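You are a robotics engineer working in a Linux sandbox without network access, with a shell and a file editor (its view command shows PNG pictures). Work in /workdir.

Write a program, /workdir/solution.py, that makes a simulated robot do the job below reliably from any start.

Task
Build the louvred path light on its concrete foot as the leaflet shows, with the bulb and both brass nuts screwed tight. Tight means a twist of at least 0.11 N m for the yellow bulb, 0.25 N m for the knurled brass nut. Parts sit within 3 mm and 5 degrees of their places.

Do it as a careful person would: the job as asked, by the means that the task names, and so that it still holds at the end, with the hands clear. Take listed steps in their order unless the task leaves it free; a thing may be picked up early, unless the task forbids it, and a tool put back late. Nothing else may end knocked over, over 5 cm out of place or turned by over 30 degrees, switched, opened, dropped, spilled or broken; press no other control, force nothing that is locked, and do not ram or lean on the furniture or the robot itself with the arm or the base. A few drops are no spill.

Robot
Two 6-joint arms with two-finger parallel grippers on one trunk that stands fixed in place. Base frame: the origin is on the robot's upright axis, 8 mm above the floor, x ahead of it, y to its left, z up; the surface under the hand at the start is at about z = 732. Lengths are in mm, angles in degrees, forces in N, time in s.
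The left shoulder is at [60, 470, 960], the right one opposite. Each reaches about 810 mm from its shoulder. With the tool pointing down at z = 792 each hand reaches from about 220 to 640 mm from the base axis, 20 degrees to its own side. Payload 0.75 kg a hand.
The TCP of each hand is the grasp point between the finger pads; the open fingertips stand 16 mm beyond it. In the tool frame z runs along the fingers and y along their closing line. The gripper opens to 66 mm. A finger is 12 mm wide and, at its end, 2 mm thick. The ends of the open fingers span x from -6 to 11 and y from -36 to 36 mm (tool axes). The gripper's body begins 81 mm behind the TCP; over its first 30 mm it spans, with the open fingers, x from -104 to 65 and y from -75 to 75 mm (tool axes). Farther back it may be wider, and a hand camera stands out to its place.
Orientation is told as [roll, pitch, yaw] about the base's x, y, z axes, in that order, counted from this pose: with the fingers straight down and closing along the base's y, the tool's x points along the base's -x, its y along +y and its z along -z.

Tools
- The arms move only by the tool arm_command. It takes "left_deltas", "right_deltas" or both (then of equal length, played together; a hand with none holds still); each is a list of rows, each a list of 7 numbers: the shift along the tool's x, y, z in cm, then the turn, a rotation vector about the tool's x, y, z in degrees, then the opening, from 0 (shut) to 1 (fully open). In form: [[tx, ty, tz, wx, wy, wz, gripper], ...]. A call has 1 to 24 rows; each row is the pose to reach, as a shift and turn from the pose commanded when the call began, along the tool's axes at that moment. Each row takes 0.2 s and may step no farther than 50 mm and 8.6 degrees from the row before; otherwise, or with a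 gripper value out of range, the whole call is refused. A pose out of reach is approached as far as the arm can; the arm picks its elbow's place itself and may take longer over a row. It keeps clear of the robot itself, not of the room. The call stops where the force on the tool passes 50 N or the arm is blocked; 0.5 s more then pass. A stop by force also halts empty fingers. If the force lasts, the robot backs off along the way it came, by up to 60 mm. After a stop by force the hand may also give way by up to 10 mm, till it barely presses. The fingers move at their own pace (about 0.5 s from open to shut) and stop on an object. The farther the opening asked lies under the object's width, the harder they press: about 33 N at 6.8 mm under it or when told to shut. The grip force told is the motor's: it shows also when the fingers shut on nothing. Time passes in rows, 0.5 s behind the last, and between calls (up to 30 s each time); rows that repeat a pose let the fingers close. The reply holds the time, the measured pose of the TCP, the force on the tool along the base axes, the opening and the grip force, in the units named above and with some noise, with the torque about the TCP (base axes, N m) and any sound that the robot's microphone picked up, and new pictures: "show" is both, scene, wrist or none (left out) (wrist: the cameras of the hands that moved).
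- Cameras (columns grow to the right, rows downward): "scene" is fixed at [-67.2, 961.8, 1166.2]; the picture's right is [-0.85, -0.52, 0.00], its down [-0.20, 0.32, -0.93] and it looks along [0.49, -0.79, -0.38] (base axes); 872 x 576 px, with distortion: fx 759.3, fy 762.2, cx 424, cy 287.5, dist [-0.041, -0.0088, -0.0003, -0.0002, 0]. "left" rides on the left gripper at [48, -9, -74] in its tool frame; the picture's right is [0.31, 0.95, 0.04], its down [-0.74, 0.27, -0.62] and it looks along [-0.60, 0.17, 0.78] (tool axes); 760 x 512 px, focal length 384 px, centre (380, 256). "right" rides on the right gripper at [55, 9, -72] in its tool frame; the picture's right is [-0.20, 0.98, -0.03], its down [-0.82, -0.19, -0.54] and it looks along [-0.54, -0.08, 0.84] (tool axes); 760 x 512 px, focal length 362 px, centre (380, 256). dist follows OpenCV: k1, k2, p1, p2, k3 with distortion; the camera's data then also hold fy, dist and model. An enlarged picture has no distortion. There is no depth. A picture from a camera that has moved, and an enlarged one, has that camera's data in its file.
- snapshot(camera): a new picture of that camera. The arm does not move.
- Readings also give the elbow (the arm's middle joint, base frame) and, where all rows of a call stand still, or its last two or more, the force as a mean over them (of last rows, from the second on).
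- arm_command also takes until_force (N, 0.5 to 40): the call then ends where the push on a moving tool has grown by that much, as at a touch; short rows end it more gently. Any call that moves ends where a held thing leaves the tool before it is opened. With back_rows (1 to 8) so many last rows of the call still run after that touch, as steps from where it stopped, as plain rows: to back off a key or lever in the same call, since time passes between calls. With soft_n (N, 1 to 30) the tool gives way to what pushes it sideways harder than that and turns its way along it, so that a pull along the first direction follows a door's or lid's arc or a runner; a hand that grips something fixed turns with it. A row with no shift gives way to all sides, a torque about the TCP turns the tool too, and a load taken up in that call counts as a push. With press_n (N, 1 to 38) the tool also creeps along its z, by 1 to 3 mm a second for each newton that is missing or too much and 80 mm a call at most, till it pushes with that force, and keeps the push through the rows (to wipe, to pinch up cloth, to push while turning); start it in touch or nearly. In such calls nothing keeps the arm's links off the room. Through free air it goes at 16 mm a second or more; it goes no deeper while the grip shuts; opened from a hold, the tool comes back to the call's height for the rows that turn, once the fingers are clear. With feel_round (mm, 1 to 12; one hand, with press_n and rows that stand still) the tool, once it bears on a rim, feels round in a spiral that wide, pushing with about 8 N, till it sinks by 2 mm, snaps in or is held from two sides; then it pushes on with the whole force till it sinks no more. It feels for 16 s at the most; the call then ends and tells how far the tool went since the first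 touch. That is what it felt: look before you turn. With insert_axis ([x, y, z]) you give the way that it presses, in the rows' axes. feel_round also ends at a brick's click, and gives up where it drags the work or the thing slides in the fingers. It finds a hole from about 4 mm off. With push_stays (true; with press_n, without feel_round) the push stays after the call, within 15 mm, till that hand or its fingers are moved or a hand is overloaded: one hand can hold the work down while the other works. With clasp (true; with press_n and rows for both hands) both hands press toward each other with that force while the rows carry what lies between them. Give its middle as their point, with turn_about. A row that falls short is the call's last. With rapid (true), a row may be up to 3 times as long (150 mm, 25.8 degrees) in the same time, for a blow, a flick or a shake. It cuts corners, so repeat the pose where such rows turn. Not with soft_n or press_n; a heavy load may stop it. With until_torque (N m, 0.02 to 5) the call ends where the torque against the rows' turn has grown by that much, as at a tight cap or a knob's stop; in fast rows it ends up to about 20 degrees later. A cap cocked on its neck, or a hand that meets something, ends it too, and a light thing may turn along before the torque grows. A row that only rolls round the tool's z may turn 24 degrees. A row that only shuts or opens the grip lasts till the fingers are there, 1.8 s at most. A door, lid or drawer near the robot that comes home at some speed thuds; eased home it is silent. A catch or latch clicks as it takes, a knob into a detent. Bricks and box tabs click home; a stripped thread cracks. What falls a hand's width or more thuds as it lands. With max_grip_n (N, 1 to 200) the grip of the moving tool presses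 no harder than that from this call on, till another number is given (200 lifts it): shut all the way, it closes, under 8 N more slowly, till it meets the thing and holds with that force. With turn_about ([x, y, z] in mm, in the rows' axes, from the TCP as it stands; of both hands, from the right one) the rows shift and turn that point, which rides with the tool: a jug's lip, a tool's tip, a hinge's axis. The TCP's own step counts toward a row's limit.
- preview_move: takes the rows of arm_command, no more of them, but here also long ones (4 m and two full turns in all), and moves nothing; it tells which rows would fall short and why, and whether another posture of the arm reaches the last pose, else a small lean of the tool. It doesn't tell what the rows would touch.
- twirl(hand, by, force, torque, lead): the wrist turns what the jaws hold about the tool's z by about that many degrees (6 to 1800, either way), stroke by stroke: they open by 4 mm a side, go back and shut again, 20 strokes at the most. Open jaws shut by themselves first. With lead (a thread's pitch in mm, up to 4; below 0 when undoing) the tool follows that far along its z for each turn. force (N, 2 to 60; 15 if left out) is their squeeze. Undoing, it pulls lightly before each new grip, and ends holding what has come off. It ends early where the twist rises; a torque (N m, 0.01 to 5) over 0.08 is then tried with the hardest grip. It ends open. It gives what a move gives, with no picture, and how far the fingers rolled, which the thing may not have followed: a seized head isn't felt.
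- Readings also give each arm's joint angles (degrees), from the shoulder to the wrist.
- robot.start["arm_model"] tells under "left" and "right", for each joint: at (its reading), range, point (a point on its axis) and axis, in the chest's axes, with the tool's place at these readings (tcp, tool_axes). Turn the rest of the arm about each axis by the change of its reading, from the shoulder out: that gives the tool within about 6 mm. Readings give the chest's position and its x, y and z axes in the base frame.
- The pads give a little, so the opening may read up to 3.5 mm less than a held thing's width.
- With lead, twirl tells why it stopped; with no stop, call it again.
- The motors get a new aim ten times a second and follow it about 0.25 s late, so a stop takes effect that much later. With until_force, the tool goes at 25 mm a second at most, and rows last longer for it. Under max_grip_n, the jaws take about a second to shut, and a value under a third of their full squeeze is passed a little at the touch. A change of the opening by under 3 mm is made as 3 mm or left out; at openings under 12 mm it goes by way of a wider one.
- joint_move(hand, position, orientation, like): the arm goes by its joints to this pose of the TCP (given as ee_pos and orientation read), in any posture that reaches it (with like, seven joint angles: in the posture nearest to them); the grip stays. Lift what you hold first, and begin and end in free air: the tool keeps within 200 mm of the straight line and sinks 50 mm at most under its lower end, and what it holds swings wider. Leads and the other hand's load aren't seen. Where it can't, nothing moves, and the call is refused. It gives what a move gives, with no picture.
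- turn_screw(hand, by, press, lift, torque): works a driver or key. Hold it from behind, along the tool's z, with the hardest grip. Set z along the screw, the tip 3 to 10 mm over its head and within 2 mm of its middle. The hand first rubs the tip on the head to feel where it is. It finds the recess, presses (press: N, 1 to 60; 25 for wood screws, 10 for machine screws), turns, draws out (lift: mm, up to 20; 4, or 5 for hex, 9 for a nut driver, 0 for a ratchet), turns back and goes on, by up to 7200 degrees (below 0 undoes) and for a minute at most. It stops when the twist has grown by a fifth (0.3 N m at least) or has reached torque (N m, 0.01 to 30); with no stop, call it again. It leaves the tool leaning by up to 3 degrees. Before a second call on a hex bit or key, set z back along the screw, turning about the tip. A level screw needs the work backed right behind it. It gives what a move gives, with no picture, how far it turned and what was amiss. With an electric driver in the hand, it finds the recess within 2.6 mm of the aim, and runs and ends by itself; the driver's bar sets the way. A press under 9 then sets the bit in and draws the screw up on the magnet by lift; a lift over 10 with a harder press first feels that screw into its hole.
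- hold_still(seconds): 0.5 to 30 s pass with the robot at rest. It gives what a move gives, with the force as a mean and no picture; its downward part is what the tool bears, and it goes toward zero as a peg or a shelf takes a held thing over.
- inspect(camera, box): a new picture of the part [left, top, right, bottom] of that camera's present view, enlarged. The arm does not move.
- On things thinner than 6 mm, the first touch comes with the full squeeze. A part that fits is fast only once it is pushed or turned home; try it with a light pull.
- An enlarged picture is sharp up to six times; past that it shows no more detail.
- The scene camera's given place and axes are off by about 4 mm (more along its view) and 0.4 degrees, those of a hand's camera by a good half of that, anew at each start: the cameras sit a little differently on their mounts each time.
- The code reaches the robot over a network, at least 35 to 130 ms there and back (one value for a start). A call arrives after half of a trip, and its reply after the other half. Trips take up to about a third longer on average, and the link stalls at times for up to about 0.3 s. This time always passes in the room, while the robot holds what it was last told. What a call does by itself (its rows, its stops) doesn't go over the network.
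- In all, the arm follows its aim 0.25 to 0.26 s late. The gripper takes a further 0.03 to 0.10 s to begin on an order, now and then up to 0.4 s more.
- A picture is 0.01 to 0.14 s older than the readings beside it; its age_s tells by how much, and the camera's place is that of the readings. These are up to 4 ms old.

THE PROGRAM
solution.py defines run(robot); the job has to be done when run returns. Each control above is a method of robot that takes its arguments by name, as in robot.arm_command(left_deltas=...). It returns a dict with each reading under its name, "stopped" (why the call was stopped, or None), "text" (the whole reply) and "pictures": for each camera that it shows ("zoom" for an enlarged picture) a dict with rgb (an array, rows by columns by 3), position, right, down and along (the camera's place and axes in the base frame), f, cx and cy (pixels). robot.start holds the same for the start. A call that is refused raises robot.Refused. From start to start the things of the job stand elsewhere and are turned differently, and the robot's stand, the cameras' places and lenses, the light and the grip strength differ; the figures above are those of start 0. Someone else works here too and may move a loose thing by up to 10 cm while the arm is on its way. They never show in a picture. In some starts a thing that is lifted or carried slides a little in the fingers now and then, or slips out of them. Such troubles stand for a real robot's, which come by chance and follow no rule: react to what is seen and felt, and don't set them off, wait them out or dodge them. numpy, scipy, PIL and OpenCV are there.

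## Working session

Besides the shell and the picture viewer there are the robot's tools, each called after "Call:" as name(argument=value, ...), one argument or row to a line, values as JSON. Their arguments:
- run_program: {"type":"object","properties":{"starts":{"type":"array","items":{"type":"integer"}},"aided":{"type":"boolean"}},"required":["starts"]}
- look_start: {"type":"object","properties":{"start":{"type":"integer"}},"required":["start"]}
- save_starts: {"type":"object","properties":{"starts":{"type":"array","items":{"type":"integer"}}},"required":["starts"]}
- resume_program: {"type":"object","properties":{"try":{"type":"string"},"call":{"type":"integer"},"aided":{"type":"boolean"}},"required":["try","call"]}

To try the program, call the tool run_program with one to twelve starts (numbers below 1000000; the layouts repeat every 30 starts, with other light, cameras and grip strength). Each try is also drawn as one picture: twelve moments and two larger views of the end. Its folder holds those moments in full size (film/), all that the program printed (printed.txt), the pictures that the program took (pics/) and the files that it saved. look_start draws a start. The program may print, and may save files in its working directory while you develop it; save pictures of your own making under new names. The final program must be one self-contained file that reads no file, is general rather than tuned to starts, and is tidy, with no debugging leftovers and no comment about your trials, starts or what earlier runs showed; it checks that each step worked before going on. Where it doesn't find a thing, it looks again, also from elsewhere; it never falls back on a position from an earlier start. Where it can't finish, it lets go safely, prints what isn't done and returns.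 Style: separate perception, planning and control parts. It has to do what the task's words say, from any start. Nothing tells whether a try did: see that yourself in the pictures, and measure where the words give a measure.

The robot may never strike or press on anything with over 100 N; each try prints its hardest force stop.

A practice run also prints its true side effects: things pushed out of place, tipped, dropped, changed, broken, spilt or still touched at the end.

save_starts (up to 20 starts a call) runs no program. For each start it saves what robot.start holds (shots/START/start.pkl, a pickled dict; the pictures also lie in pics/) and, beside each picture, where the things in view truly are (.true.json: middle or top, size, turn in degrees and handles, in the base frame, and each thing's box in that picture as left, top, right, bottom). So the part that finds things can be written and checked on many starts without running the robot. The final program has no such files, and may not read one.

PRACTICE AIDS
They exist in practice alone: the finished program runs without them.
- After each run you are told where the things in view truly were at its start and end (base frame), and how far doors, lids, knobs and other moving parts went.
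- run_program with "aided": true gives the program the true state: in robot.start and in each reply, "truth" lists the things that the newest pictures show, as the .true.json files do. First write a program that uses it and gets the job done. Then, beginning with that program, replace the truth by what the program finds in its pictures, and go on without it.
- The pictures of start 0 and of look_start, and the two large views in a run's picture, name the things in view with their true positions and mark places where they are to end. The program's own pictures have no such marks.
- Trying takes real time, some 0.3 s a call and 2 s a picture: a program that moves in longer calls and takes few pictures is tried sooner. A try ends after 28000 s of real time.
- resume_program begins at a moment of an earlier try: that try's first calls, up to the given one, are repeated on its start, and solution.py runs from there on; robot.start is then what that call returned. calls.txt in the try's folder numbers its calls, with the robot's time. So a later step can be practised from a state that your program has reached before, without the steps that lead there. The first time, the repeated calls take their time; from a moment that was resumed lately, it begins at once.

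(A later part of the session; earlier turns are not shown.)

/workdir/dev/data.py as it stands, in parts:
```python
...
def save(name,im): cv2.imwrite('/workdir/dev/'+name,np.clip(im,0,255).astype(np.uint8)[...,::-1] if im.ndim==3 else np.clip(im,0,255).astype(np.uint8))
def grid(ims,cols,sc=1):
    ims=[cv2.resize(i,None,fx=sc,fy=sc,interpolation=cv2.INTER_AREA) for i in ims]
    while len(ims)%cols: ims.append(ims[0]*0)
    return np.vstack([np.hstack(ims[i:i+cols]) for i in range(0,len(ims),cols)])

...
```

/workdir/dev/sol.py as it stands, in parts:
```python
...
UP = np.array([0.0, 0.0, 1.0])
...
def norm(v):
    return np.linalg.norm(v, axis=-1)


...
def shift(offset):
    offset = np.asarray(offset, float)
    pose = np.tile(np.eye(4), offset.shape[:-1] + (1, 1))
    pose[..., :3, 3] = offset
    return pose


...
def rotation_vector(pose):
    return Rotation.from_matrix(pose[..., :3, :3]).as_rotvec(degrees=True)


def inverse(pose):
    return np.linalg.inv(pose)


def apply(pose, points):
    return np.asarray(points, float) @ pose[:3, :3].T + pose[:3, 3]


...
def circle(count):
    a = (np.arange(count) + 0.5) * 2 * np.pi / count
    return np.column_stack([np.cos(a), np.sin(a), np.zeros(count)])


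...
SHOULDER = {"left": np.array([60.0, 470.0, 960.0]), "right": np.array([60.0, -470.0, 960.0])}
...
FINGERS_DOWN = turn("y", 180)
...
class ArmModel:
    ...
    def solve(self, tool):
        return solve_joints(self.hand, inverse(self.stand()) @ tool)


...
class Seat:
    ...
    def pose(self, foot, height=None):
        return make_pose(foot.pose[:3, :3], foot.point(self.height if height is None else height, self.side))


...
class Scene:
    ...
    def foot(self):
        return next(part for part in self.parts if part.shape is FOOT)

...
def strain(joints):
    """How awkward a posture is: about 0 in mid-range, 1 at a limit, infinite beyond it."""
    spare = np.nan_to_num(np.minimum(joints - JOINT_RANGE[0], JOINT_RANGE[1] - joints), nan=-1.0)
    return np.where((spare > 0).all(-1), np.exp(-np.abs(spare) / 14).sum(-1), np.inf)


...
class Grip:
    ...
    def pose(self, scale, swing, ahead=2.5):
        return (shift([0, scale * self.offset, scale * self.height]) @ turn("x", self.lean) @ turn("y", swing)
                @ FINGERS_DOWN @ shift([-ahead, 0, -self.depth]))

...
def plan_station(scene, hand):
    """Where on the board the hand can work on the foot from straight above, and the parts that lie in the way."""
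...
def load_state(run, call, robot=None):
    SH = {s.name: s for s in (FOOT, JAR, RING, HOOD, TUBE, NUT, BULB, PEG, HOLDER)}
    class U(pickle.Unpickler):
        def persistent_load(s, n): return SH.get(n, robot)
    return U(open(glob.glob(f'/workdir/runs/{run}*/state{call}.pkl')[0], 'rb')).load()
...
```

```bash
cd /workdir && cat src/a_shapes.py src/g_control.py
```

```text
# =====================================================================================
# Shapes of the gripper and of the parts
# =====================================================================================


def slab_corners(slabs):
    """Corners of a convex piece given as cross-sections (z, x from, x to, y from, y to)."""
    return np.array([(x, y, z) for z, *ends in slabs for x in ends[:2] for y in ends[2:]], float)


FULL_OPENING = 66.0
FULL_GRIP = 200.0
FINGERTIP = np.array([3.0, 0.0, 16.0])
FINGER_PIECES = [  # y counts from the finger's own tip outward
    slab_corners([(16.3, -2, 8.2, -0.2, 2.6), (-35, -20.3, 18.6, 4.8, 24.5), (-40, -22.5, 21, 5.3, 24.5)]),
    slab_corners([(-38, -22, 21.5, 5, 24.5), (-45, -24, 27, 5.5, 24.5), (-50, -25, 29, 6, 24.5),
                  (-55, -26, 28.5, 6, 24.5), (-60, -22, 24, 6, 24.5), (-81, -20, 23, 6, 24.5)])]
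BODY_BOXES = np.array([[(-34, -79, -150), (34, 79, -78)], [(34, -36, -115), (74, 36, -60)],
                       [(-110, -28, -152), (-30, 28, -94)], [(-40, -45, -225), (40, 45, -150)]], float)
FOREARM_RADIUS = 45.0
FINGER_EDGES = np.array([[(-3.25, 0.32, 12), (-21.14, 5.24, -38)], [(8.82, 4.19, 12), (16.13, 19.75, -24)]])

ROD_OFFSET = 43.2


class Shape:
    """A turned part. A profile runs counter-clockwise round its section as (radius, height, is a rim).

    The twin is a second profile, a rod or a rod's hole, that stands on both sides on the x axis.
    The twins and the neck (all below that height) are the telltales: they show how the part is turned.
    """

    CELL = 0.25
    BORDER = 12.0

    def __init__(self, name, profile, twin=None, neck=0.0):
        self.name, self.has_twins, self.neck = name, twin is not None, neck
        self.bodies = [(np.zeros(3), np.array(profile, float))]
        if self.has_twins:
            self.bodies += [(np.array([side * ROD_OFFSET, 0, 0]), np.array(twin, float)) for side in (-1, 1)]
        self.radius, self.height = np.vstack([p for _, p in self.bodies])[:, :2].max(0)
        self.tables = [self._distance_table(p) for _, p in self.bodies]
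        self.corners = np.vstack([self._corner_samples(*body) for body in self.bodies])
        self.flanks = np.vstack([self._flank_samples(*body, 0.35 * self.radius ** 0.5) for body in self.bodies])
        self.skin = np.vstack([(x, 0, z) + r * circle(int(1.5 * r) + 3) for body in self.bodies
                               for x, r, z, *_ in self._flank_samples(*body, 4.0, 0.0)])

    def _distance_table(self, profile):
        size = np.ceil((profile[:, :2].max(0) + [self.BORDER, 2 * self.BORDER]) / self.CELL).astype(int)
        solid = np.zeros(size[::-1], np.uint8)
        cv2.fillPoly(solid, [np.rint((profile[:, :2] + [0, self.BORDER]) / self.CELL).astype(np.int32)], 1)
        return self.CELL * (ndimage.distance_transform_edt(1 - solid) - ndimage.distance_transform_edt(solid) + solid)

    @staticmethod
    def _normals(profile):
        return unit(np.diff(profile[:, :2], axis=0))[:, ::-1] * [1, -1]

    def _corner_samples(self, offset, profile):
        """Rows of (point, tangent, normal before, normal after, is a rim, is of a twin) round each corner."""
        normals, rows = np.pad(self._normals(profile), ((1, 1), (0, 0)), "edge"), []
        for (r, z, rim), before, after in zip(profile, normals, normals[1:]):
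            ring = circle(int(14 * r ** 0.5))
            faces = [ring * n[0] + UP * n[1] for n in (before, after)]
            rows.append(np.hstack([offset + ring * r + UP * z, np.cross(UP, ring), *faces,
                                   np.tile([rim, offset.any()], (len(ring), 1))]))
        return np.vstack(rows)

    def _flank_samples(self, offset, profile, spacing, phase=0.5):
        """Rows of (x of the axis, radius, height, normal) along the profile."""
        rows = []
        for a, b, normal in zip(profile[:, :2], profile[1:, :2], self._normals(profile)):
            count = int(norm(b - a) / spacing + 1 - phase)
            rows += [(offset[0], *(a + (b - a) * (i + phase) / count), *normal) for i in range(count)]
        return np.array(rows).reshape(-1, 5)

    def distance(self, points):
        """Signed distance of points, given in the part's frame."""
        distances = []
        for (offset, _), table in zip(self.bodies, self.tables):
            r = np.hypot(points[..., 0] - offset[0], points[..., 1]) / self.CELL
            z = (points[..., 2] + self.BORDER) / self.CELL
            col, row = np.minimum(r, table.shape[1] - 1), np.clip(z, 0, table.shape[0] - 1)
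            distances.append(table[(row + 0.5).astype(int), (col + 0.5).astype(int)]
                             + self.CELL * np.hypot(r - col, z - row))
        return np.min(distances, 0)

    def contour(self, eye):
        """The lines that an eye sees: points, directions across the lines, and which are telltales."""
        point, tangent, before, after, flags = np.split(self.corners, [3, 6, 9, 12], 1)
        front = [((eye - point) * n).sum(1) > 0 for n in (before, after)]
        shown = (front[0] != front[1]) | (front[0] & (flags[:, 0] > 0))
        points, across = [point[shown]], [unit(np.cross(tangent, eye - point))[shown]]
        twins = [flags[shown, 1] > 0]
        x, r, z, outward, upward = self.flanks[self.flanks[:, 3] > 0.05].T
        cosine = (r - upward / outward * (eye[2] - z)) / np.hypot(eye[0] - x, eye[1])
        grazed = np.abs(cosine) < 0.95
        for side in (-1, 1):
            a = np.arctan2(eye[1], eye[0] - x) + side * np.arccos(np.clip(cosine, -1, 1))
            points.append(np.column_stack([x + r * np.cos(a), r * np.sin(a), z])[grazed])
            across.append(np.column_stack([outward * np.cos(a), outward * np.sin(a), upward])[grazed])
            twins.append(x[grazed] != 0)
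        points = np.vstack(points)
        return points, np.vstack(across), np.concatenate(twins) | (points[:, 2] < self.neck)


def sleeve(radius, height, bore, chamfer):
    return [(bore, chamfer, 1), (bore + chamfer, 0, 1), (radius, 0, 1), (radius, height, 1),
            (bore + chamfer, height, 1), (bore, height - chamfer, 1)]


FOOT_TOP, COLLAR_TOP, SOCKET_TOP, ROD_TOP = 37.5, 47.0, 60.0, 137.0
PLATE_BOTTOM, PLATE_TOP = 14.0, 16.8
GLOBE_RADIUS, GLOBE_HEIGHT = 16.75, 37.3

FOOT = Shape("foot", [(0, 0, 0), (58.5, 0, 1), (58.5, FOOT_TOP, 1), (55.75, FOOT_TOP, 1), (28, FOOT_TOP, 1),
                      (28, COLLAR_TOP, 1), (26.1, COLLAR_TOP, 1), (26.1, FOOT_TOP, 0), (13.25, FOOT_TOP, 1),
                      (13.25, SOCKET_TOP, 1), (7.75, SOCKET_TOP, 1), (6.75, 59, 1), (6.75, 45, 0), (0, 45, 0)],
             twin=[(0, FOOT_TOP, 0), (2.6, FOOT_TOP, 0), (2.6, ROD_TOP - 1.2, 0), (1.4, ROD_TOP, 0), (0, ROD_TOP, 0)])
BULB = Shape("bulb", [(0, 0, 0), (2.7, 0, 0), (6, 4.5, 0), (6.1, 15.4, 1), (8.4, 17.6, 0), (12.7, 26.3, 1)]
             + [(GLOBE_RADIUS * np.cos(a), GLOBE_HEIGHT + GLOBE_RADIUS * np.sin(a), 0)
                for a in np.radians(np.arange(-30, 91, 10))], neck=27.0)
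JAR = Shape("jar", [(22, 0, 0), (24.3, 0, 1), (24.3, 11, 0), (26.6, 17, 0), (26.6, 84, 1), (24.3, 86.3, 1),
                    (0, 86.3, 0), (0, 83, 0), (22, 83, 0)])
TUBE = Shape("tube", sleeve(7.5, 28.2, 3.25, 1.0))
NUT = Shape("nut", sleeve(10.7, 15.0, 2.85, 1.05))
ROD_HOLE = [(4.0, PLATE_TOP, 0), (3.5, PLATE_TOP, 1), (3.5, PLATE_TOP - 0.4, 0)]
RING = Shape("ring", [(28.5, PLATE_BOTTOM, 0), (53.5, PLATE_BOTTOM, 0), (62, 0, 0), (64.6, 0, 1),
                      (55.5, PLATE_TOP, 1), (28.5, PLATE_TOP, 1), (28.5, PLATE_BOTTOM, 0)], twin=ROD_HOLE)
HOOD = Shape("hood", [(0, PLATE_BOTTOM, 0), (53.5, PLATE_BOTTOM, 0), (65, 0, 0), (67.5, 0, 1), (55.5, PLATE_TOP, 1),
                      (29.5, PLATE_TOP, 1), (8.5, 27.2, 1), (8.5, 42.2, 1), (5.75, 45, 1), (0, 45, 0)], twin=ROD_HOLE)
ROD_END = Shape("rod", [(2.9, 0, 0), (2.9, 13.1, 0), (2.0, 14, 1), (0, 14, 0)])
PEG = Shape("peg", [(0, 0, 0), (2.7, 0, 0), (2.7, 12, 1), (0, 12, 0)])
HOLDER = Shape("holder", sleeve(15.5, 11.0, 7.0, 0.2))

# The way to run down, the twist (N m) that counts as tight, and the grip (N) that cannot strip the thread.
Thread = namedtuple("Thread", "length turns tight safe_grip")
THREADS = {BULB: Thread(8.0, 3.0, 0.11, 18.0), NUT: Thread(5.0, 5.5, 0.25, FULL_GRIP)}

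BOARD_SIZE = np.array([290.0, 655.0, 11.3])
BOARD_FIXTURES = [(PEG, x, y) for x in (-93, -37) for y in (-269, -209, -162, -115)] + [(HOLDER, -98, 107)]


@dataclass(eq=False)
class Part:
    shape: Shape
    pose: np.ndarray
    scale: float
    riders: tuple = ()  # parts that are seen as one with it, posed in its frame

    @property
    def members(self):
        return [self] + [rider.at(self.pose @ rider.pose) for rider in self.riders]

    @property
    def axis(self):
        return self.pose[:3, 2]

    @property
    def centre(self):
        return self.point(self.shape.height / 2)

    @property
    def size(self):
        """Radius of a ball round it."""
        return self.scale * np.hypot(self.shape.radius, self.shape.height / 2)

    @property
    def skin(self):
        return apply(self.pose, self.shape.skin * self.scale)

    def point(self, height, side=0):
        """A point on its axis, or on that of a rod or hole (side -1 or 1)."""
        return apply(self.pose, self.scale * np.array([side * ROD_OFFSET, 0, height]))

    def local(self, points):
        return (points - self.pose[:3, 3]) @ self.pose[:3, :3] / self.scale

    def distance(self, points):
        return self.scale * self.shape.distance(self.local(points))

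    def at(self, pose):
        return replace(self, pose=pose)

    def hides(self, points, eye):
        """Which points it hides from the eye."""
        rays = unit(eye - points)
        middle = ((self.centre - points) * rays).sum(1)
        half = np.sqrt(np.maximum(self.size ** 2 + middle ** 2 - norm(self.centre - points) ** 2, 0))
        near = np.flatnonzero((half > 0) & (middle + half > 0))
        first = np.maximum(middle - half, 0.5)[near, None]
        depths = first + ((middle + half)[near, None] - first) * np.linspace(0, 1, 40) ** 1.5
        hidden = np.zeros(len(points), bool)
        hidden[near] = (self.distance(points[near, None] + depths[..., None] * rays[near, None]) < -0.3).any(1)
        return hidden


@dataclass(frozen=True)
class Seat:
    """A part's place on the foot: on which rod (0: in the middle), how high, and where it meets its guide."""
    shape: Shape
    side: int
    height: float
    entry: float

    def pose(self, foot, height=None):
        return make_pose(foot.pose[:3, :3], foot.point(self.height if height is None else height, self.side))


def leaflet_seats():
    """The seats in the leaflet's order: bulb, jar, three times two tubes and a louvre or the hood, two nuts."""
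    seats, level = [Seat(BULB, 0, 45.0, SOCKET_TOP - 2), Seat(JAR, 0, FOOT_TOP, COLLAR_TOP)], FOOT_TOP
    for plate in (RING, RING, HOOD):
        seats += [Seat(TUBE, side, level, ROD_TOP) for side in (-1, 1)]
        level += TUBE.height - PLATE_BOTTOM
        seats.append(Seat(plate, 0, level, ROD_TOP - PLATE_BOTTOM))
        level += PLATE_TOP
    return seats + [Seat(NUT, side, level, ROD_TOP) for side in (-1, 1)]
# =====================================================================================
# Control
# =====================================================================================


class Trouble(Exception):
    """A step did not go as planned."""


def ask(robot, control, **arguments):
    try:
        return getattr(robot, control)(**arguments)
    except robot.Refused as refusal:
        raise Trouble(f"a call was refused ({refusal})") from None


def fault_of(reply):
    return reply["stopped"] or ("out of reach" in reply["text"] and "the arm fell short")


FRICTION = np.array([0.15, 0.40, 0.45, 0.08, 0.15, 0.15])  # how far each joint trails its command
FRICTION_PER_LOAD = np.array([0.0, 0.10, 0.0, 0.3, 0.3, 0.0])  # and how much farther per N m
SAG_PER_LOAD = np.array([0.0, 0.175, 0.09, 0.75, 0.4, 0.0])
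STIFFNESS = np.array([4.6, 4.6, 4.0, 1.36, 1.0, 0.2])  # N m per degree
REVERSAL = np.array([0.05, 0.12, 0.12, 0.12, 0.12, 0.12])  # the change of aim over which the lead builds up
MOST_BIAS = np.array([13.0] * 3 + [2.0] * 3)


class Arm:
    """Drives one arm along true joint paths, making up for its friction and sag."""

    def __init__(self, robot, hand):
        self.robot, self.hand = robot, hand
        self.take(robot.start)
        self.lens = robot.start["pictures"][hand]
        self.settle(forward(hand, self.readings), self.readings, sure=False)
        self.model = ArmModel(hand, inverse(self.command) @ told_camera(self.lens))
        self.opening, self.press = FULL_OPENING, np.zeros(3)
        self.held = self.load = self.grip = None  # the part in the fingers, the same in the tool frame, its grip

    def take(self, reply):
        self.reply = reply
        [say('  !!', l[:150]) for l in reply['text'].split('\n') if DBG['calls'] and not l.startswith(('left', 'right', 'chest', 'clock', 'pic', 'truth'))]  #D
        self.readings = read_joints(reply, self.hand)
        self.width = float(reply[self.hand + "_width"])

    def settle(self, command, aim, sure):
        """Starts afresh from a commanded pose; after a stop that is known only roughly."""
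        self.command, self.aim, self.sure = command, aim, sure
        self.lead, self.bias = np.zeros(6), np.zeros(6)

    @property
    def joints(self):
        return self.model.true_joints(self.readings)

    @property
    def tool(self):
        return self.model.tool(self.joints)

    @property
    def twisting(self):
        """The torque (N m) with which the wrist turns clockwise, its own friction included."""
        return -float(np.dot(self.reply[self.hand + "_wrist_torque"], self.command[:3, 2]))

    def jump(self, readings):
        """Goes to these joint readings by the robot's own move, after which the command is known."""
        pose = forward(self.hand, readings - SAG_PER_LOAD * gravity_torques(self.hand, readings))
        angles = Rotation.from_matrix((pose @ FINGERS_DOWN)[:3, :3]).as_euler("xyz", degrees=True)
        self.take(ask(self.robot, "joint_move", hand=self.hand, position=pose[:3, 3].tolist(), orientation=angles.tolist()))
        self.settle(pose, readings, sure=True)

    def rows(self, path):
        """Rows of arm_command for a list of true joint angles."""
        rows, start = [], inverse(self.command)
        for joints in path:
            aim = self.model.readings_for(joints)
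            load, push = gravity_torques(self.hand, aim), push_torques(self.hand, joints, self.press)
            self.aim, self.lead = aim, np.clip(self.lead + (aim - self.aim) / REVERSAL + push, -1, 1)
            self.command = forward(self.hand, aim + (FRICTION + FRICTION_PER_LOAD * np.abs(load)) * self.lead
                                   - SAG_PER_LOAD * load + push / STIFFNESS)
            step = start @ self.command
            rows.append([*(step[:3, 3] / 10).tolist(), *rotation_vector(step).tolist(), self.opening / FULL_OPENING])
        return rows

    def follow(self, path, **options):
        if not np.isfinite(path).all():
            raise Trouble("a pose is out of reach")
        for first in range(0, len(path), 24):
            command, aim = self.command, self.aim
            try:
                rows = {self.hand + "_deltas": self.rows(path[first:first + 24])}
                self.take(ask(self.robot, "arm_command", **rows, **options))
            except Trouble:
                self.settle(command, aim, self.sure)
                raise
            if fault := fault_of(self.reply):
                self.settle(forward(self.hand, self.readings), self.readings, sure=False)
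                raise Trouble(fault)

    @property
    def aimed_joints(self):
        return self.model.true_joints(self.aim)

    def travel(self, corners):
        """Moves through free air: briskly, or gently with a load."""
        path, pace = [self.aimed_joints], (22, 9) if self.load else (40, 14)
        for corner in corners:
            if np.abs(corner - path[-1]).max() > 0.01:
                path += joint_path(self.hand, path[-1], corner, *pace) + [corner]
        self.bias = np.zeros(6)
        self.follow(path[1:], rapid=True)

    def step(self, goal, gain=0.55, focus=FINGERTIP, **options):
        """One straight move, aimed off by what the last ones missed; returns how far the focus fell short."""
        place = shift(apply(goal, focus))
        aimed = place @ twist(self.bias) @ inverse(place) @ goal
        self.follow(straight_path(self.model, self.model.tool(self.aimed_joints), aimed, 8.0, 4.0), **options)
        miss = apply(goal, focus) - apply(self.tool, focus)
        self.bias += np.r_[gain * miss, 0.4 * np.max(gain) * rotation_vector(goal @ inverse(self.tool))]
        self.bias = np.clip(self.bias, -MOST_BIAS, MOST_BIAS)
        return miss

    def roll(self, angle):
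        """Turns the wrist clockwise."""
        angles = np.linspace(0, angle, int(np.ceil(angle / 8)) + 1)[1:, None]
        self.follow(list(self.aimed_joints + angles * JOINT_SIGN[self.hand] * np.eye(6)[5]))

    def push(self, force):
        """From the next move on, stays where it is and pushes with that force."""
        self.press, self.lead = force, np.zeros(6)

    def set_opening(self, opening, **options):
        self.opening = float(np.clip(opening, 0, FULL_OPENING))
        self.follow([self.aimed_joints], **options)

    def foresee(self, joints, opening):
        """A blank view as the camera would have it in that posture."""
        camera = forward(self.hand, self.model.readings_for(joints)) @ self.model.bracket
        place = dict(zip(("right", "down", "along", "position"), camera[:3].T))
        return View({**self.lens, **place}, self.model, opening)

    def picture(self, target, radius):
        """The camera's view, enlarged about a ball of that radius."""
        local = apply(inverse(self.model.camera(self.readings)), target)
        full = np.array([self.lens["cx"], self.lens["cy"]], float)
        share = np.clip(self.lens["f"] * radius * norm(local) / local[2] ** 2 / full[1], 0.2, 1)
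        middle = np.clip(full + self.lens["f"] * local[:2] / local[2], share * full, (2 - share) * full)
        box = np.rint([*(middle - share * full), *(middle + share * full)]).astype(int)
        reply = ask(self.robot, "inspect", camera=self.hand, box=box.tolist())
        return View(reply["pictures"]["zoom"], self.model, self.width)
```

```bash
cd /workdir && dev/lr 051_2 556 580 | cut -c1-220; ls runs | tail -30; nproc; free -m
```

```text
558 seat tube (0.1 -0.0 0.6) 0.21 0.86 #55
558 MARK ring t 589.80
558 take ring (639.6 326.6 758.9) 1.10 left True
560 look ring (-0.2 0.3 0.1) 0.20 0.81 #56
565 closed in (1.1 -1.0 0.9)
566 grasped w 39.1 33.1
568 lifted (1.3 0.3 2.9)
569 load ring (1.7 0.1 -1.0) (0.5 0.1 0.2) 0.73 #57
572 load ring (0.1 -0.0 -0.0) (0.0 0.0 0.0) 0.75 #58
573 at 136.00 (0.4 0.2 -0.4) 3.00
574 at 131.00 (0.3 -0.3 -0.4) 3.50
575 load ring (-0.0 0.0 0.0) (0.0 -0.0 -0.0) 0.74 #59
576 !! stopped in row 1 (left hand): the held thing left the tool
576 TROUBLE stopped in row 1 (left hand): the held thing left the tool
576 TROUBLE the ring slipped out
042_start10
042_start11
042_start2
042_start3
042_start4
042_start6
043_start10
044_start10
045_start10
046_start10
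047_start10
048_start10
049_start10
050_start12
050_start13
050_start14
050_start15
050_start16
050_start17
050_start18
050_start19
050_start2
050_start4
051_start12
051_start13
051_start14
051_start15
051_start17
051_start19
051_start2
2
               total        used        free      shared  buff/cache   available
Mem:            3984         337        3462          13         421        3647
Swap:              0           0           0
```

```bash
cd /workdir && grep -H -E "slipped out|slid in" runs/*/printed.txt | cut -c1-200; ls runs/051_start2*; sed -n 565,580p runs/051_start2*/calls.txt | cut -c1-400
```

```text
calls.txt
film
film.png
log.pkl
log.txt
log597.pkl
log621.pkl
log645.pkl
log669.pkl
log693.pkl
log717.pkl
log741.pkl
log765.pkl
pics
printed.txt
snaps
solution.py
state109.pkl
state18.pkl
state349.pkl
state380.pkl
state419.pkl
state458.pkl
state484.pkl
state520.pkl
state558.pkl
565 598.4 s arm_command
566 599.9 s arm_command
567 600.7 s arm_command
568 601.8 s arm_command
569 601.9 s inspect
570 607.9 s arm_command
571 608.9 s arm_command
572 608.9 s inspect
573 610.0 s arm_command
574 610.7 s arm_command
575 610.8 s inspect
576 612.4 s arm_command
577 613.1 s joint_move
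578 613.9 s joint_move
579 616.7 s arm_command
580 619.7 s arm_command
```

```bash
cd /workdir && grep -H -E "slipped out|slid in" runs/*/log.txt | cut -c1-200; for r in runs/04[0-2]* runs/051*; do echo $r $(tail -1 $r/calls.txt); done
```

```text
runs/039_start2/log.txt:485 TROUBLE the tube slipped out
runs/039_start2/log.txt:659 TROUBLE the nut slipped out
runs/039_start3/log.txt:140 TROUBLE the bulb slid in the fingers
runs/039_start7/log.txt:446 TROUBLE the ring slipped out
runs/039_start9/log.txt:419 TROUBLE the ring slipped out
runs/041_start9/log.txt:625 TROUBLE the hood slid in the fingers
runs/051_start17/log.txt:490 TROUBLE the ring slid in the fingers
runs/051_start2/log.txt:576 TROUBLE the ring slipped out
runs/040_start5 1145 1349.6 s arm_command
runs/041_start9 737 1014.3 s arm_command
runs/042_start10 917 1192.1 s arm_command
runs/042_start11 925 1298.0 s arm_command
runs/042_start2 1052 1260.9 s arm_command
runs/042_start3 1048 1358.3 s arm_command
runs/042_start4 762 987.9 s arm_command
runs/042_start6 880 1111.8 s arm_command
runs/051_start12 1331 1419.0 s arm_command
runs/051_start13 315 407.6 s inspect
runs/051_start14 1472 1672.4 s arm_command
runs/051_start15 230 560.2 s arm_command
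runs/051_start17 1427 1653.5 s arm_command
runs/051_start19 1462 1608.5 s arm_command
runs/051_start2 771 1270.5 s arm_command
```

```bash
cd /workdir && cat dev/data.py dev/dbg.py dev/use dev/build.sh; cat src/c_outline.py
```

```text
import pickle, json, glob, time, os, sys
import sol
from sol import *
np.set_printoptions(precision=2,suppress=True,linewidth=170)
def load(run):
    st,log=pickle.load(open(f'/workdir/runs/{run}/log.pkl','rb'))
    models={}
    for h in HANDS:
        B=np.mean([inverse(forward(h,read_joints(e['r'],h)))@told_camera(e['pic']) for e in log if e['h']==h],0); B[:3,:3]=nearest_rotation(B[:3,:3])
        models[h]=ArmModel(h,B)
    views=[View(e['pic'],models[e['h']],e['r'][e['h']+'_width']) for e in log]
    T={}
    for r in [st]+[e['r'] for e in log]:
        for t in r.get('truth',[]):
            if 'size' in t: T[(t['name'],tuple(t['centre']))]=t
    return models,views,list(T.values()),st
def loadcal(run):
    models,views,T,st=load(run)
    E,P=pickle.load(open(f'/workdir/runs/{run}/cal.pkl','rb'))
    for h in HANDS: models[h].errors=E[h]
    for v in views: v.refresh(); v.mask_fingers()
    return models,views,T,P
def save(name,im): cv2.imwrite('/workdir/dev/'+name,np.clip(im,0,255).astype(np.uint8)[...,::-1] if im.ndim==3 else np.clip(im,0,255).astype(np.uint8))
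def grid(ims,cols,sc=1):
    ims=[cv2.resize(i,None,fx=sc,fy=sc,interpolation=cv2.INTER_AREA) for i in ims]
    while len(ims)%cols: ims.append(ims[0]*0)
    return np.vstack([np.hstack(ims[i:i+cols]) for i in range(0,len(ims),cols)])

def draw(v,parts,others=(),crop=None,size=380,gamma=0.75,dots=True):
    """crop round the first part, contour in red"""
    p=crop or parts[0]; c=v.project(p.centre); l=apply(inverse(v.pose),p.centre); r=1.1*v.focal*p.size*norm(l)/l[2]**2; k=size/2/r
    A=np.array([[k,0,size/2-k*c[0]],[0,k,size/2-k*c[1]]]); im=cv2.warpAffine((255*(v.rgb/255.)**gamma).astype(np.uint8),A,(size,size),flags=cv2.INTER_CUBIC)
    for q in parts if dots else ():
        for u in v.project(visible_contour(q,v,[o for o in others if o is not q])[0])*k+A[:,2]:
            u=u.round().astype(int)
            if 0<=u[0]<size and 0<=u[1]<size: im[u[1],u[0]]=(255,0,0); im[u[1],u[0]-1]=(255,0,0)
    return im
def orbit():
    V=pickle.load(open('/workdir/runs/009_start0/views.pkl','rb')); out=[]
    for v,f in zip(V,sorted(glob.glob('/workdir/runs/009_start0/pics/*zoom.json'))):
        j=json.load(open(f)); j['rgb']=v[3].rgb; out.append((v[0],View(j,v[3].model,66)))
    return out
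def loadparts(run):
    S={s.name:s for s in (FOOT,JAR,RING,HOOD,TUBE,NUT,BULB)}
    return [Part(S[n],p,s) for n,p,s in pickle.load(open(f'/workdir/runs/{run}/parts.pkl','rb'))]
RUNS=['008_start0']+[f'007_start{s}' for s in (2,3,4,6,7,12,13,15,19)]
def light(run):
    E,P=pickle.load(open(f'/workdir/runs/{run}/cal.pkl','rb')); bench,br=pickle.load(open(f'/workdir/runs/{run}/bench.pkl','rb'))
    M={h:ArmModel(h,br[h]) for h in HANDS}
    for h in HANDS: M[h].errors=E[h]
    return M,bench,loadparts(run)
def surveyed(run,call,log):
    """a try's state with the views of one of its surveys"""
    job=load_state(run,call); _,L=pickle.load(open(glob.glob(f'/workdir/runs/{run}*/log{log}.pkl')[0],'rb'))
    return job,[View(e['pic'],job.models[e['h']],e['r'][e['h']+'_width']) for e in L]
np.set_printoptions(precision=1, suppress=True, linewidth=200)
DBG = dict(calls=0, snaps=0)
def say(*x):
    f = lambda v: '%.2f' % v if isinstance(v, (float, np.floating)) else '(' + ' '.join('%.1f' % a for a in np.ravel(v)) + ')' if isinstance(v, np.ndarray) else str(v)
    print(DBG['calls'], *map(f, x), file=open('log.txt', 'a'))
def state(a):
    h, r = a.hand, a.reply
    return 'w %s %s F%s T%s %s' % (a.width, r[h + '_finger_force'], r[h + '_contact_force'], r[h + '_wrist_torque'], [l[:90] for l in r['text'].split('\n') if not l.startswith(('left','right','chest','clock'))] or '')
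def snap(v, parts, size=320):
    import os; os.makedirs('snaps', exist_ok=True); DBG['snaps'] += 1
    p = parts[0]; c = v.project(p.centre); l = apply(inverse(v.pose), p.centre); r = min(1.15 * v.focal * (p.size + 6) * norm(l) / l[2] ** 2, 0.55 * v.rgb.shape[1]); k = size / 2 / r
    A = np.array([[k, 0, size / 2 - k * c[0]], [0, k, size / 2 - k * c[1]]]); im = cv2.warpAffine((255 * (v.rgb / 255.) ** 0.7).astype(np.uint8), A, (size, size), flags=cv2.INTER_CUBIC)
    for q in parts:
        for u in (v.project(visible_contour(q, v, [o for o in parts if o is not q and o.shape is not JAR])[0]) * k + A[:, 2]).round().astype(int):
            if 0 <= u[0] < size and 0 <= u[1] < size: im[u[1], u[0] - 1:u[0] + 1] = (255, 0, 0)
    cv2.putText(im, str(DBG['snaps']), (3, 18), 0, .6, (0, 255, 255), 2); cv2.imwrite('snaps/%d.png' % DBG['snaps'], im[..., ::-1])
    return '#%d' % DBG['snaps']
import pickle, glob, sys, types
class Counted:
    def __init__(s, r): s.r = r
    def __getattr__(s, n):
        f = getattr(s.r, n)
        if n in ('start', 'Refused'): return f
        def g(**k):
            r = f(**k); DBG['calls'] += 1; return r
        return g
def dump_survey():
    import os
    pickle.dump(({}, DBG.pop('log')), open('log.pkl' if not os.path.exists('log.pkl') else 'log%d.pkl' % DBG['calls'], 'wb'))
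def mark(job, name=None):
    class P(pickle.Pickler):
        def persistent_id(s, o): return o.name if isinstance(o, Shape) else 'robot' if isinstance(o, Counted) else None
    P(open('state%d.pkl' % DBG['calls'], 'wb')).dump(job); say('MARK', name) if name else say('MARK', job.to_do[0].shape.name, 't', job.worker.reply['clock'])
def load_state(run, call, robot=None):
    SH = {s.name: s for s in (FOOT, JAR, RING, HOOD, TUBE, NUT, BULB, PEG, HOLDER)}
    class U(pickle.Unpickler):
        def persistent_load(s, n): return SH.get(n, robot)
    return U(open(glob.glob(f'/workdir/runs/{run}*/state{call}.pkl')[0], 'rb')).load()
RESUME = None
def resumed(robot):
    DBG['calls'] = RESUME[-1]; job = load_state(*RESUME[:2], robot)
    for a in job.arms.values(): a.press = np.zeros(3)
    if len(RESUME) > 2:
        for a in job.arms.values(): a.take(robot.start); a.settle(forward(a.hand, a.readings), a.readings, False); a.opening = a.width
        job.stale = True
    job.to_do = job.to_do[:DBG.get('steps')]
    return job
def truth(arm, names=('foot', 'nut')):
    if not DBG.get('truth'): return ''
    names = DBG['truth']; r = arm.robot.snapshot(camera='scene')
    return ' '.join('%s%s/%s/%s' % (t['name'].split()[-1], t['centre'], t['yaw'], t.get('tilt')) for t in r.get('truth') or [] if 'size' in t and t['name'].split()[-1] in names and t['centre'][2] > 790).replace('.0', '')
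Job.surveys = 0
#!/bin/bash
# builds, and points solution.py at the debug build; optional: run and call to resume
cd /workdir; dev/build.sh; python3 -c "import sys; sys.path.insert(0,'dev'); import sol" || exit
{ echo "import sys; sys.path.insert(0,'/workdir/dev')"; echo "import sol"; [ -n "$1" ] && echo "sol.RESUME=('$1',$2)"; echo "def run(robot): sol.run(robot)"; } > solution.py
#!/bin/bash
# joins the parts into one file; with a second argument the debug lines go
cd /workdir; python3 - "${1:-dev/sol.py}" "$2" <<'PY'
import glob,sys
s='\n\n\n'.join(open(f).read().strip('\n') for f in sorted(glob.glob('src/*.py')))+'\n'
if sys.argv[2]: s=''.join(l for l in s.splitlines(True) if not l.rstrip().endswith('#D'))
else: s+='\n\n'+open('dev/dbg.py').read()
open(sys.argv[1],'w').write(s)
PY
# =====================================================================================
# Perception: fitting a part's outline to the pictures
# =====================================================================================


def contour_of(part, eye):
    """The lines that an eye sees of a part and its riders, as in Shape.contour, in the base frame."""
    found = []
    for member in part.members:
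        points, across, telltales = member.shape.contour(member.local(eye))
        found.append((apply(member.pose, points * member.scale), across @ member.pose[:3, :3].T,
                      telltales | (member.shape in (TUBE, NUT))))
    return [np.concatenate(column) for column in zip(*found)]


def visible_contour(part, view, others=()):
    points, across, telltales = contour_of(part, view.eye)
    keep = np.flatnonzero(view.shows(view.project(points)))
    for body in (*part.members, *others):
        keep = keep[~body.hides(points[keep], view.eye)]
    return points[keep], across[keep], telltales[keep]


def visible_share(part, view, others):
    points = contour_of(part, view.eye)[0]
    return len(visible_contour(part, view, others)[0]) / max((~part.hides(points, view.eye)).sum(), 1)


def find_edges(view, points, across, reach):
    """For each point, the edge near it: how far across (mm), how clear (0 to 1), and the mm of a pixel."""
    pixels = view.project(points)
    along = unit(view.project(points + 0.1 * unit(np.cross(across, points - view.eye))) - pixels)
    normal = along[:, ::-1] * [1, -1]
    density = ((view.project(points + 0.1 * across) - pixels) * normal).sum(1) / 0.1
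    step = max(reach * np.abs(density).mean() / 8, 0.4)
    level = int(np.clip(np.log2(step) + 0.5, 0, 3))
    offsets = np.arange(-11, 12)
    grid = (pixels[:, None, None] + step * offsets[:, None, None] * normal[:, None, None]
            + max(step, 1) * np.array([-1.5, 0, 1.5])[:, None] * along[:, None, None])
    colours = view.colours(grid, level).mean(2)
    gap = 1 if step > 0.7 else 2
    ahead, behind = np.roll(colours, -gap, 1), np.roll(colours, gap, 1)
    contrast = (norm(ahead - behind) / np.sqrt(colours.mean((1, 2)) + 5)[:, None])[:, 2:-2]
    left, middle, right = contrast[:, :-2], contrast[:, 1:-1], contrast[:, 2:]
    clarity = np.where((middle > left) & (middle >= right), middle ** 2 / (middle ** 2 + 1.5 ** 2), 0)
    clarity *= (middle / np.maximum(middle.max(1, keepdims=True), 1e-6)) ** 0.3
    pick = np.arange(len(points)), (clarity * np.exp(-0.5 * (offsets[3:-3] / 6) ** 2)).argmax(1)
    fraction = 0.5 * (right - left)[pick] / np.maximum((2 * middle - left - right)[pick], 1e-6)
    return (pick[1] - 8 + np.clip(fraction, -1, 1)) * step / density, clarity[pick], 1 / np.abs(density)


def sightings(part, views, reach, others=()):
    """The part's contour in all views, with the edges found near it."""
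    found = [(np.zeros((0, 3)), np.zeros((0, 3)), np.zeros(0, bool), *np.zeros((3, 0)))]
    for view in views:
        points, across, telltales = visible_contour(part, view, others)
        if len(points):
            found.append((points, across, telltales, *find_edges(view, points, across, reach)))
    return [np.concatenate(column) for column in zip(*found)]


def support(part, views, others=(), slack=0.5, telltales_only=False):
    """The share of the part's contour that the pictures bear out."""
    _, _, telltales, offset, clarity, pixel = sightings(part, views, 3 * slack, others)
    agreement = (clarity * np.exp(-0.5 * offset ** 2 / (slack ** 2 + (0.5 * pixel) ** 2)))[telltales | (not telltales_only)]
    return agreement.sum() / (len(agreement) + 10)


def scan(part, views, motions, grain, others=()):
    """For each motion of the part, how well its contour then runs along edges; chance edges cancel out."""
    total, count = np.zeros(len(motions)), 10
    for view in views:
        points, across, _ = visible_contour(part, view, others)
        points, across = (array[::len(array) // 140 + 1] for array in (points, across))
        if len(points) == 0:
            continue
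        along = unit(view.project(points + 0.1 * unit(np.cross(across, points - view.eye))) - view.project(points))
        wanted = (-(along[:, 0] + 1j * along[:, 1]) ** 2).astype(np.complex64).view(np.float32)
        level = int(np.clip(np.log2(grain * view.focal / norm(view.eye - part.centre) / 1.6), 0, 3))
        lens = np.array([[view.focal, 0, view.centre[0], 0], [0, view.focal, view.centre[1], 0], [0, 0, 2 ** level, 0]])
        cameras = (lens @ inverse(view.pose) @ motions).astype(np.float32)
        edges = view.edge_field(level)[..., None].view(np.float32)
        for chunk in np.array_split(np.arange(len(motions)), len(motions) // 2000 + 1):
            u, v, depth = cameras[chunk].swapaxes(0, 1) @ np.vstack([points.T, np.ones(len(points))]).astype(np.float32)
            total[chunk] += cv2.remap(edges, u / depth, v / depth, cv2.INTER_LINEAR).reshape(len(chunk), -1) @ wanted
        count += len(points)
    return total / count


def agreement(part, views, others=()):
    return scan(part, views, np.eye(4)[None], 1.0, others)[0]


def best_shift(trials, views, reach, step, others=()):
    """The trial that fits best when each is shifted sideways within the reach, there."""
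    motions = shift(lattice(*[np.arange(-reach, reach + 0.1, step)] * 2, [0]))
    scores = np.array([scan(trial, views, motions, step, others) for trial in trials])
    which, motion = np.unravel_index(scores.argmax(), scores.shape)
    return trials[which].at(motions[motion] @ trials[which].pose)


def fit_outline(part, views, reaches, others=(), spread=(20, 20, 20, 20, 20, 20, 1e-5), axes=np.eye(3)):
    """The part, moved onto its edges. The spread tells how far it may shift, turn (in those axes) and grow."""
    moved, prior = np.zeros(7), np.asarray(spread, float) ** -2.0
    for reach in reaches:
        points, across, _, offset, clarity, pixel = sightings(part, views, reach, others)
        arms = points - part.centre
        slopes = np.column_stack([across @ axes, np.radians(np.cross(arms, across)) @ axes, (arms * across).sum(1)])
        step = np.zeros(7)
        for slack in np.array([1, 0.6, 0.4, 0.25]) * reach:
            miss = (offset - slopes @ step) / np.hypot(slack, 0.7 * pixel)
            weighted = slopes.T * clarity / (1 + miss ** 2) ** 2 / (slack ** 2 + 0.3 + 4 * pixel ** 2)
            step = np.linalg.solve(weighted @ slopes + np.diag(prior), weighted @ offset - prior * moved)
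        moved += step
        frame = make_pose(axes, part.centre)
        sink = shift(-UP * step[6] * part.scale * part.shape.height / 2)
        pose = frame @ twist(step[:6]) @ inverse(frame) @ part.pose @ sink
        part = replace(part, pose=pose, scale=part.scale * (1 + step[6]))
    return part


def find_spin(part, views, others=()):
    """The part, turned about its axis to where its telltales are seen."""
    reach = 180 if sum(rider.shape in (TUBE, NUT) for rider in part.riders) % 2 else 90
    turned = [part.at(part.pose @ turn("z", angle)) for angle in np.arange(-reach, reach, 3)]
    return max(turned, key=lambda trial: support(trial, views, others, slack=1.0, telltales_only=True))


def find_neck(bulb, views, others=()):
    """The bulb, turned about its globe so that its neck lies where the globe is not yellow."""
    globe, around = bulb.point(GLOBE_HEIGHT), sphere(1200)
    points, bare = globe + bulb.scale * GLOBE_RADIUS * around, np.zeros(len(around))
    for view in views:
        pixels = view.project(points)
        shown = (around @ unit(view.eye - globe) > 0.4) & view.shows(pixels)
        for other in others:
            shown &= ~other.hides(points, view.eye)
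        bare += shown * np.where(yellowness(*np.log(view.colours(pixels) + 8).T) > 0.25, -1, 1)
    axis = around[((around @ around.T < -0.65) @ bare + 2 * around @ bulb.axis).argmax()]
    return bulb.at(pose_along(axis, globe, bulb.pose[:3, 0]) @ shift(-UP * bulb.scale * GLOBE_HEIGHT))


def track(part, views, others, spread, axes=np.eye(3)):
    """The part as close views show it, searched for from near to far, and how well they bear it out."""
    def fitted(start, reach):
        reaches = [r for r in (8, 5, 3, 2, 1.3, 1, 0.6, 0.6) if r <= reach]
        return fit_outline(start, views, reaches, others, (*spread, 1e-5), axes)

    best = (0.0, part)
    for rank, (search, reach) in enumerate([(0, 1.3), (0, 3), (0, 8), (2.5 * spread[0], 2)]):
        trial = fitted(best_shift([part], views, search, 1.0, others) if search else part, reach)
        best = max(best, (support(trial, views, others) + 0.01 * (2 - rank), trial), key=lambda option: option[0])
        if best[0] > 0.72:
            break
    backing, seen = best
    told = support(seen, views, others, telltales_only=True)
    if part.shape is BULB or part.shape.has_twins and told < 0.3:
        turned = fitted((find_neck if part.shape is BULB else find_spin)(seen, views, others), 3)
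        rival = support(turned, views, others)
        if rival + support(turned, views, others, telltales_only=True) > backing + told + 0.15:
            return turned, rival
    return seen, backing
```

```bash
cd /workdir/dev && cat > t1.py <<'E'
from data import *
ims=[]
for run in ['051_start15','051_start13','051_start12','051_start14','051_start17','051_start19','051_start2','042_start10','042_start11','042_start3','042_start4','042_start6']:
    job=load_state(run,18); sc=job.scene; b=sc.bench
    st,blk=plan_station(sc,'left')
    im=np.full((420,760,3),255,np.uint8)
    def P(p):
        q=apply(inverse(b.board),p); return np.rint(np.stack([380-q[...,1],210-q[...,0]],-1)).astype(int)
    for u in P(b.points):
        cv2.circle(im,tuple(map(int,u)),1,(150,100,50),-1)
    for p in sc.parts:
        for u in P(p.skin): cv2.circle(im,tuple(map(int,u)),0,(255,0,0) if p in blk else (0,0,0),-1)
    cv2.circle(im,tuple(map(int,P(st[:3,3]))),60,(0,160,0),2)
    for r in (430,505,540): cv2.circle(im,tuple(map(int,P(SHOULDER['left']))),r,(0,0,255),1)
    cv2.putText(im,run,(5,20),0,.7,(0,0,0),2)
    ims.append(im)
    print(run, norm((sc.foot.pose[:3,3]-SHOULDER['left'])[:2]), norm((st[:3,3]-SHOULDER['left'])[:2]), norm((st-sc.foot.pose)[:3,3]), [p.shape.name for p in blk])
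save('m.png',grid(ims,3,0.7))
E
python3 t1.py
```

```text
051_start15 646.732236240367 466.699815752367 266.930469464503 ['ring', 'bulb']
051_start13 500.92650639620416 435.6468003127936 66.04204761487011 []
051_start12 639.6782432024579 451.63709317744707 189.43326924264173 ['jar', 'tube']
051_start14 526.8398555334957 446.59567551798 84.38045595175569 []
051_start17 508.8156556730905 437.3328513420847 71.91486973608576 []
051_start19 630.9837942823312 444.73999201893554 218.78427277628876 []
051_start2 599.1658106407266 501.92616735953925 162.2742194808667 ['bulb']
042_start10 491.3041556933149 491.3041556933149 0.0 []
042_start11 471.8195308064735 414.4025843551022 57.65997902099634 []
042_start3 594.8799566918838 492.4971523962837 194.34308090547728 []
042_start4 447.33806639176345 447.33806639176345 0.0 []
042_start6 460.9259919449444 460.9259919449444 0.0 []
```

View /workdir/dev/m.png

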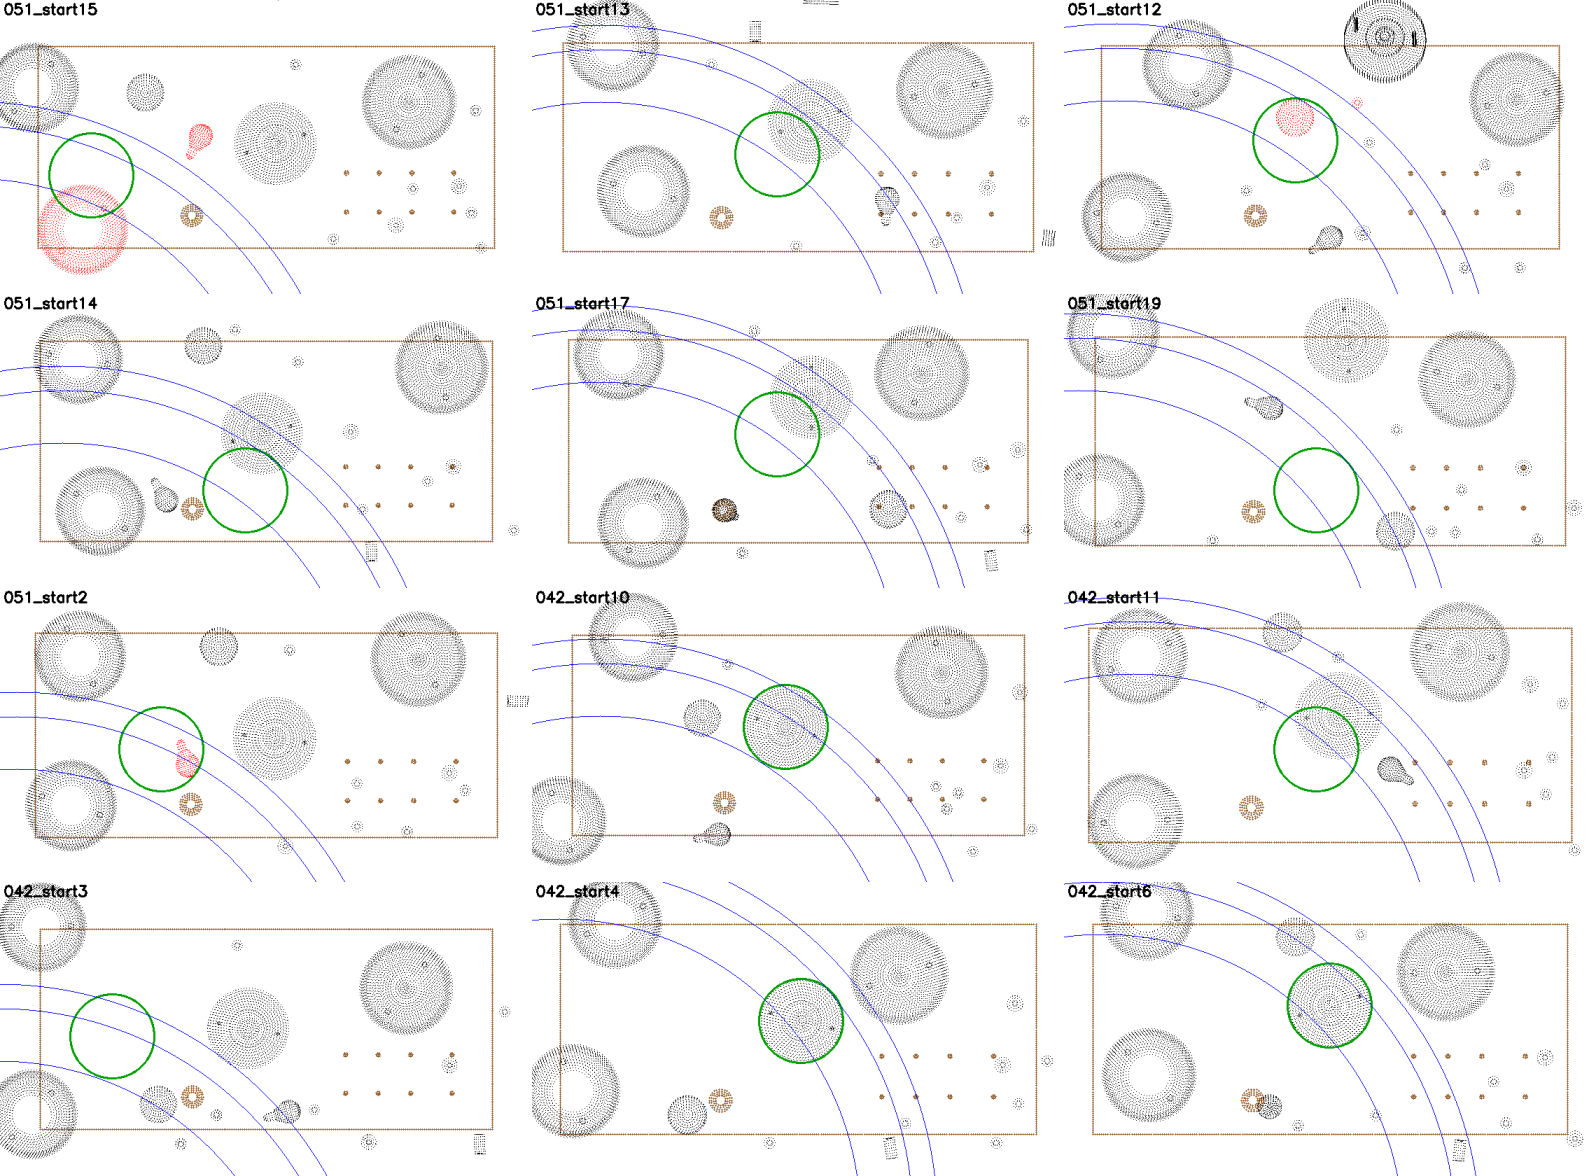

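```bash
cd /workdir/dev && cat > t1.py <<'E'
from data import *
job=load_state('051_start15',18); sc=job.scene; b=sc.bench; m=job.models['left']
print(b.top, b.board[:3,3], rotation_vector(b.board))
for z in (60,100,145,190,220):
    rs=np.arange(450,700,5); T=shift(SHOULDER['left']*[1,1,0]+np.outer(rs,[.8,-.6,0])+UP*(b.top+z))@FINGERS_DOWN
    J=m.solve(T); ok=np.isfinite(strain(J)); print(z, rs[ok].max(), J[ok][-1], rs[np.isfinite(J).all(1)].max())
for r in sorted(glob.glob('/workdir/runs/0[345]*/state18.pkl')):
    run=r.split('/')[-2]
    try: job=load_state(run,18)
    except Exception as e: continue
    b=job.scene.bench
    print(run,b.board[:3,3],rotation_vector(b.board)[2], apply(inverse(b.board),SHOULDER['left']), apply(inverse(b.board),job.scene.foot.centre))
E
python3 t1.py; ls /workdir/shots
```

```text
753.9892308094313 [438.34 -38.76 753.99] [  0.    0.  -11.8]
60 595 [37.14 64.47 30.14 -0.32 85.63 37.17] 600
100 590 [37.17 60.6  30.16 -0.32 89.48 37.17] 595
145 580 [37.2  55.61 31.3  -0.32 93.33 37.18] 585
190 565 [37.23 49.91 33.59 -0.32 96.73 37.19] 575
220 555 [ 37.25  47.17  32.99  -0.33 100.09  37.2 ] 565
034_start9 [418.76 229.28 744.66] 7.800000000000002 [-322.77  287.18  215.34] [ 2.43 11.87 69.6 ]
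036_start9 [418.76 229.28 744.66] 7.800000000000002 [-322.77  287.18  215.34] [ 2.43 11.87 69.6 ]
037_start9 [418.76 229.28 744.66] 7.800000000000002 [-322.77  287.18  215.34] [ 2.43 11.87 69.6 ]
038_start9 [418.76 229.28 744.66] 7.800000000000002 [-322.77  287.18  215.34] [ 2.43 11.87 69.6 ]
039_start2 [503.27  71.81 750.55] -5.1999999999999975 [-477.53  356.38  209.45] [ -4.56 -11.69  69.04]
039_start3 [466.18  15.97 753.13] -9.399999999999997 [-474.88  381.59  206.87] [ 1.13 24.71 67.87]
039_start4 [399.82 196.53 744.44] 12.600000000000001 [-271.98  341.01  215.56] [12.12 -4.66 71.24]
039_start5 [490.98 168.81 750.74] 9.000000000000004 [-378.56  364.9   209.26] [-4.55 -4.98 71.11]
039_start7 [522.74 140.72 743.55] 8.0 [-412.41  390.48  216.45] [17.84 -6.33 71.6 ]
039_start9 [418.76 229.28 744.11] 7.800000000000002 [-322.77  287.18  215.89] [ 2.61 11.57 69.44]
042_start10 [470.99 199.69 743.65] 1.8000000000000018 [-402.3   283.09  216.35] [11.6  18.3  67.61]
042_start11 [426.64 222.17 742.49] 5.400000000000002 [-341.69  281.23  217.51] [ 28.08 -11.8   72.14]
042_start2 [503.27  71.81 750.  ] -5.1999999999999975 [-477.53  356.38  210.  ] [ -4.42 -11.51  69.03]
042_start3 [466.02  14.98 753.37] -9.399999999999997 [-474.88  382.59  206.63] [ 1.16 25.85 67.82]
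042_start4 [399.82 196.53 744.49] 12.600000000000001 [-271.98  341.01  215.51] [12.35 -4.48 71.15]
042_start6 [409.11 204.76 760.39] 10.600000000000001 [-294.36  324.93  199.61] [33.49  1.05 71.09]
051_start12 [433.49 178.33 750.93] 2.0000000000000018 [-363.09  304.52  209.07] [161.74 -78.13  66.49]
051_start13 [433.98 199.52 749.74] 1.8000000000000018 [-365.3   282.09  210.26] [ 36.93 -16.49  70.39]
051_start14 [447.67 121.64 754.9 ] -7.999999999999996 [-432.38  291.02  205.1 ] [10.93  6.58 67.76]
051_start15 [438.34 -38.76 753.99] -11.799999999999997 [-474.38  420.64  206.01] [  5.38 -12.73  68.45]
051_start17 [446.32 243.68 745.08] 9.200000000000001 [-345.17  285.17  214.92] [ 63.   -18.62  68.94]
051_start19 [496.29 212.06 760.01] 14.600000000000001 [-357.18  359.59  199.99] [144.3  -22.92  70.24]
051_start2 [503.27  71.81 750.23] -5.1999999999999975 [-477.53  356.38  209.77] [ -4.72 -11.61  68.99]
0
1
10
11
12
13
14
15
16
17
18
19
2
3
4
5
6
7
8
9
```

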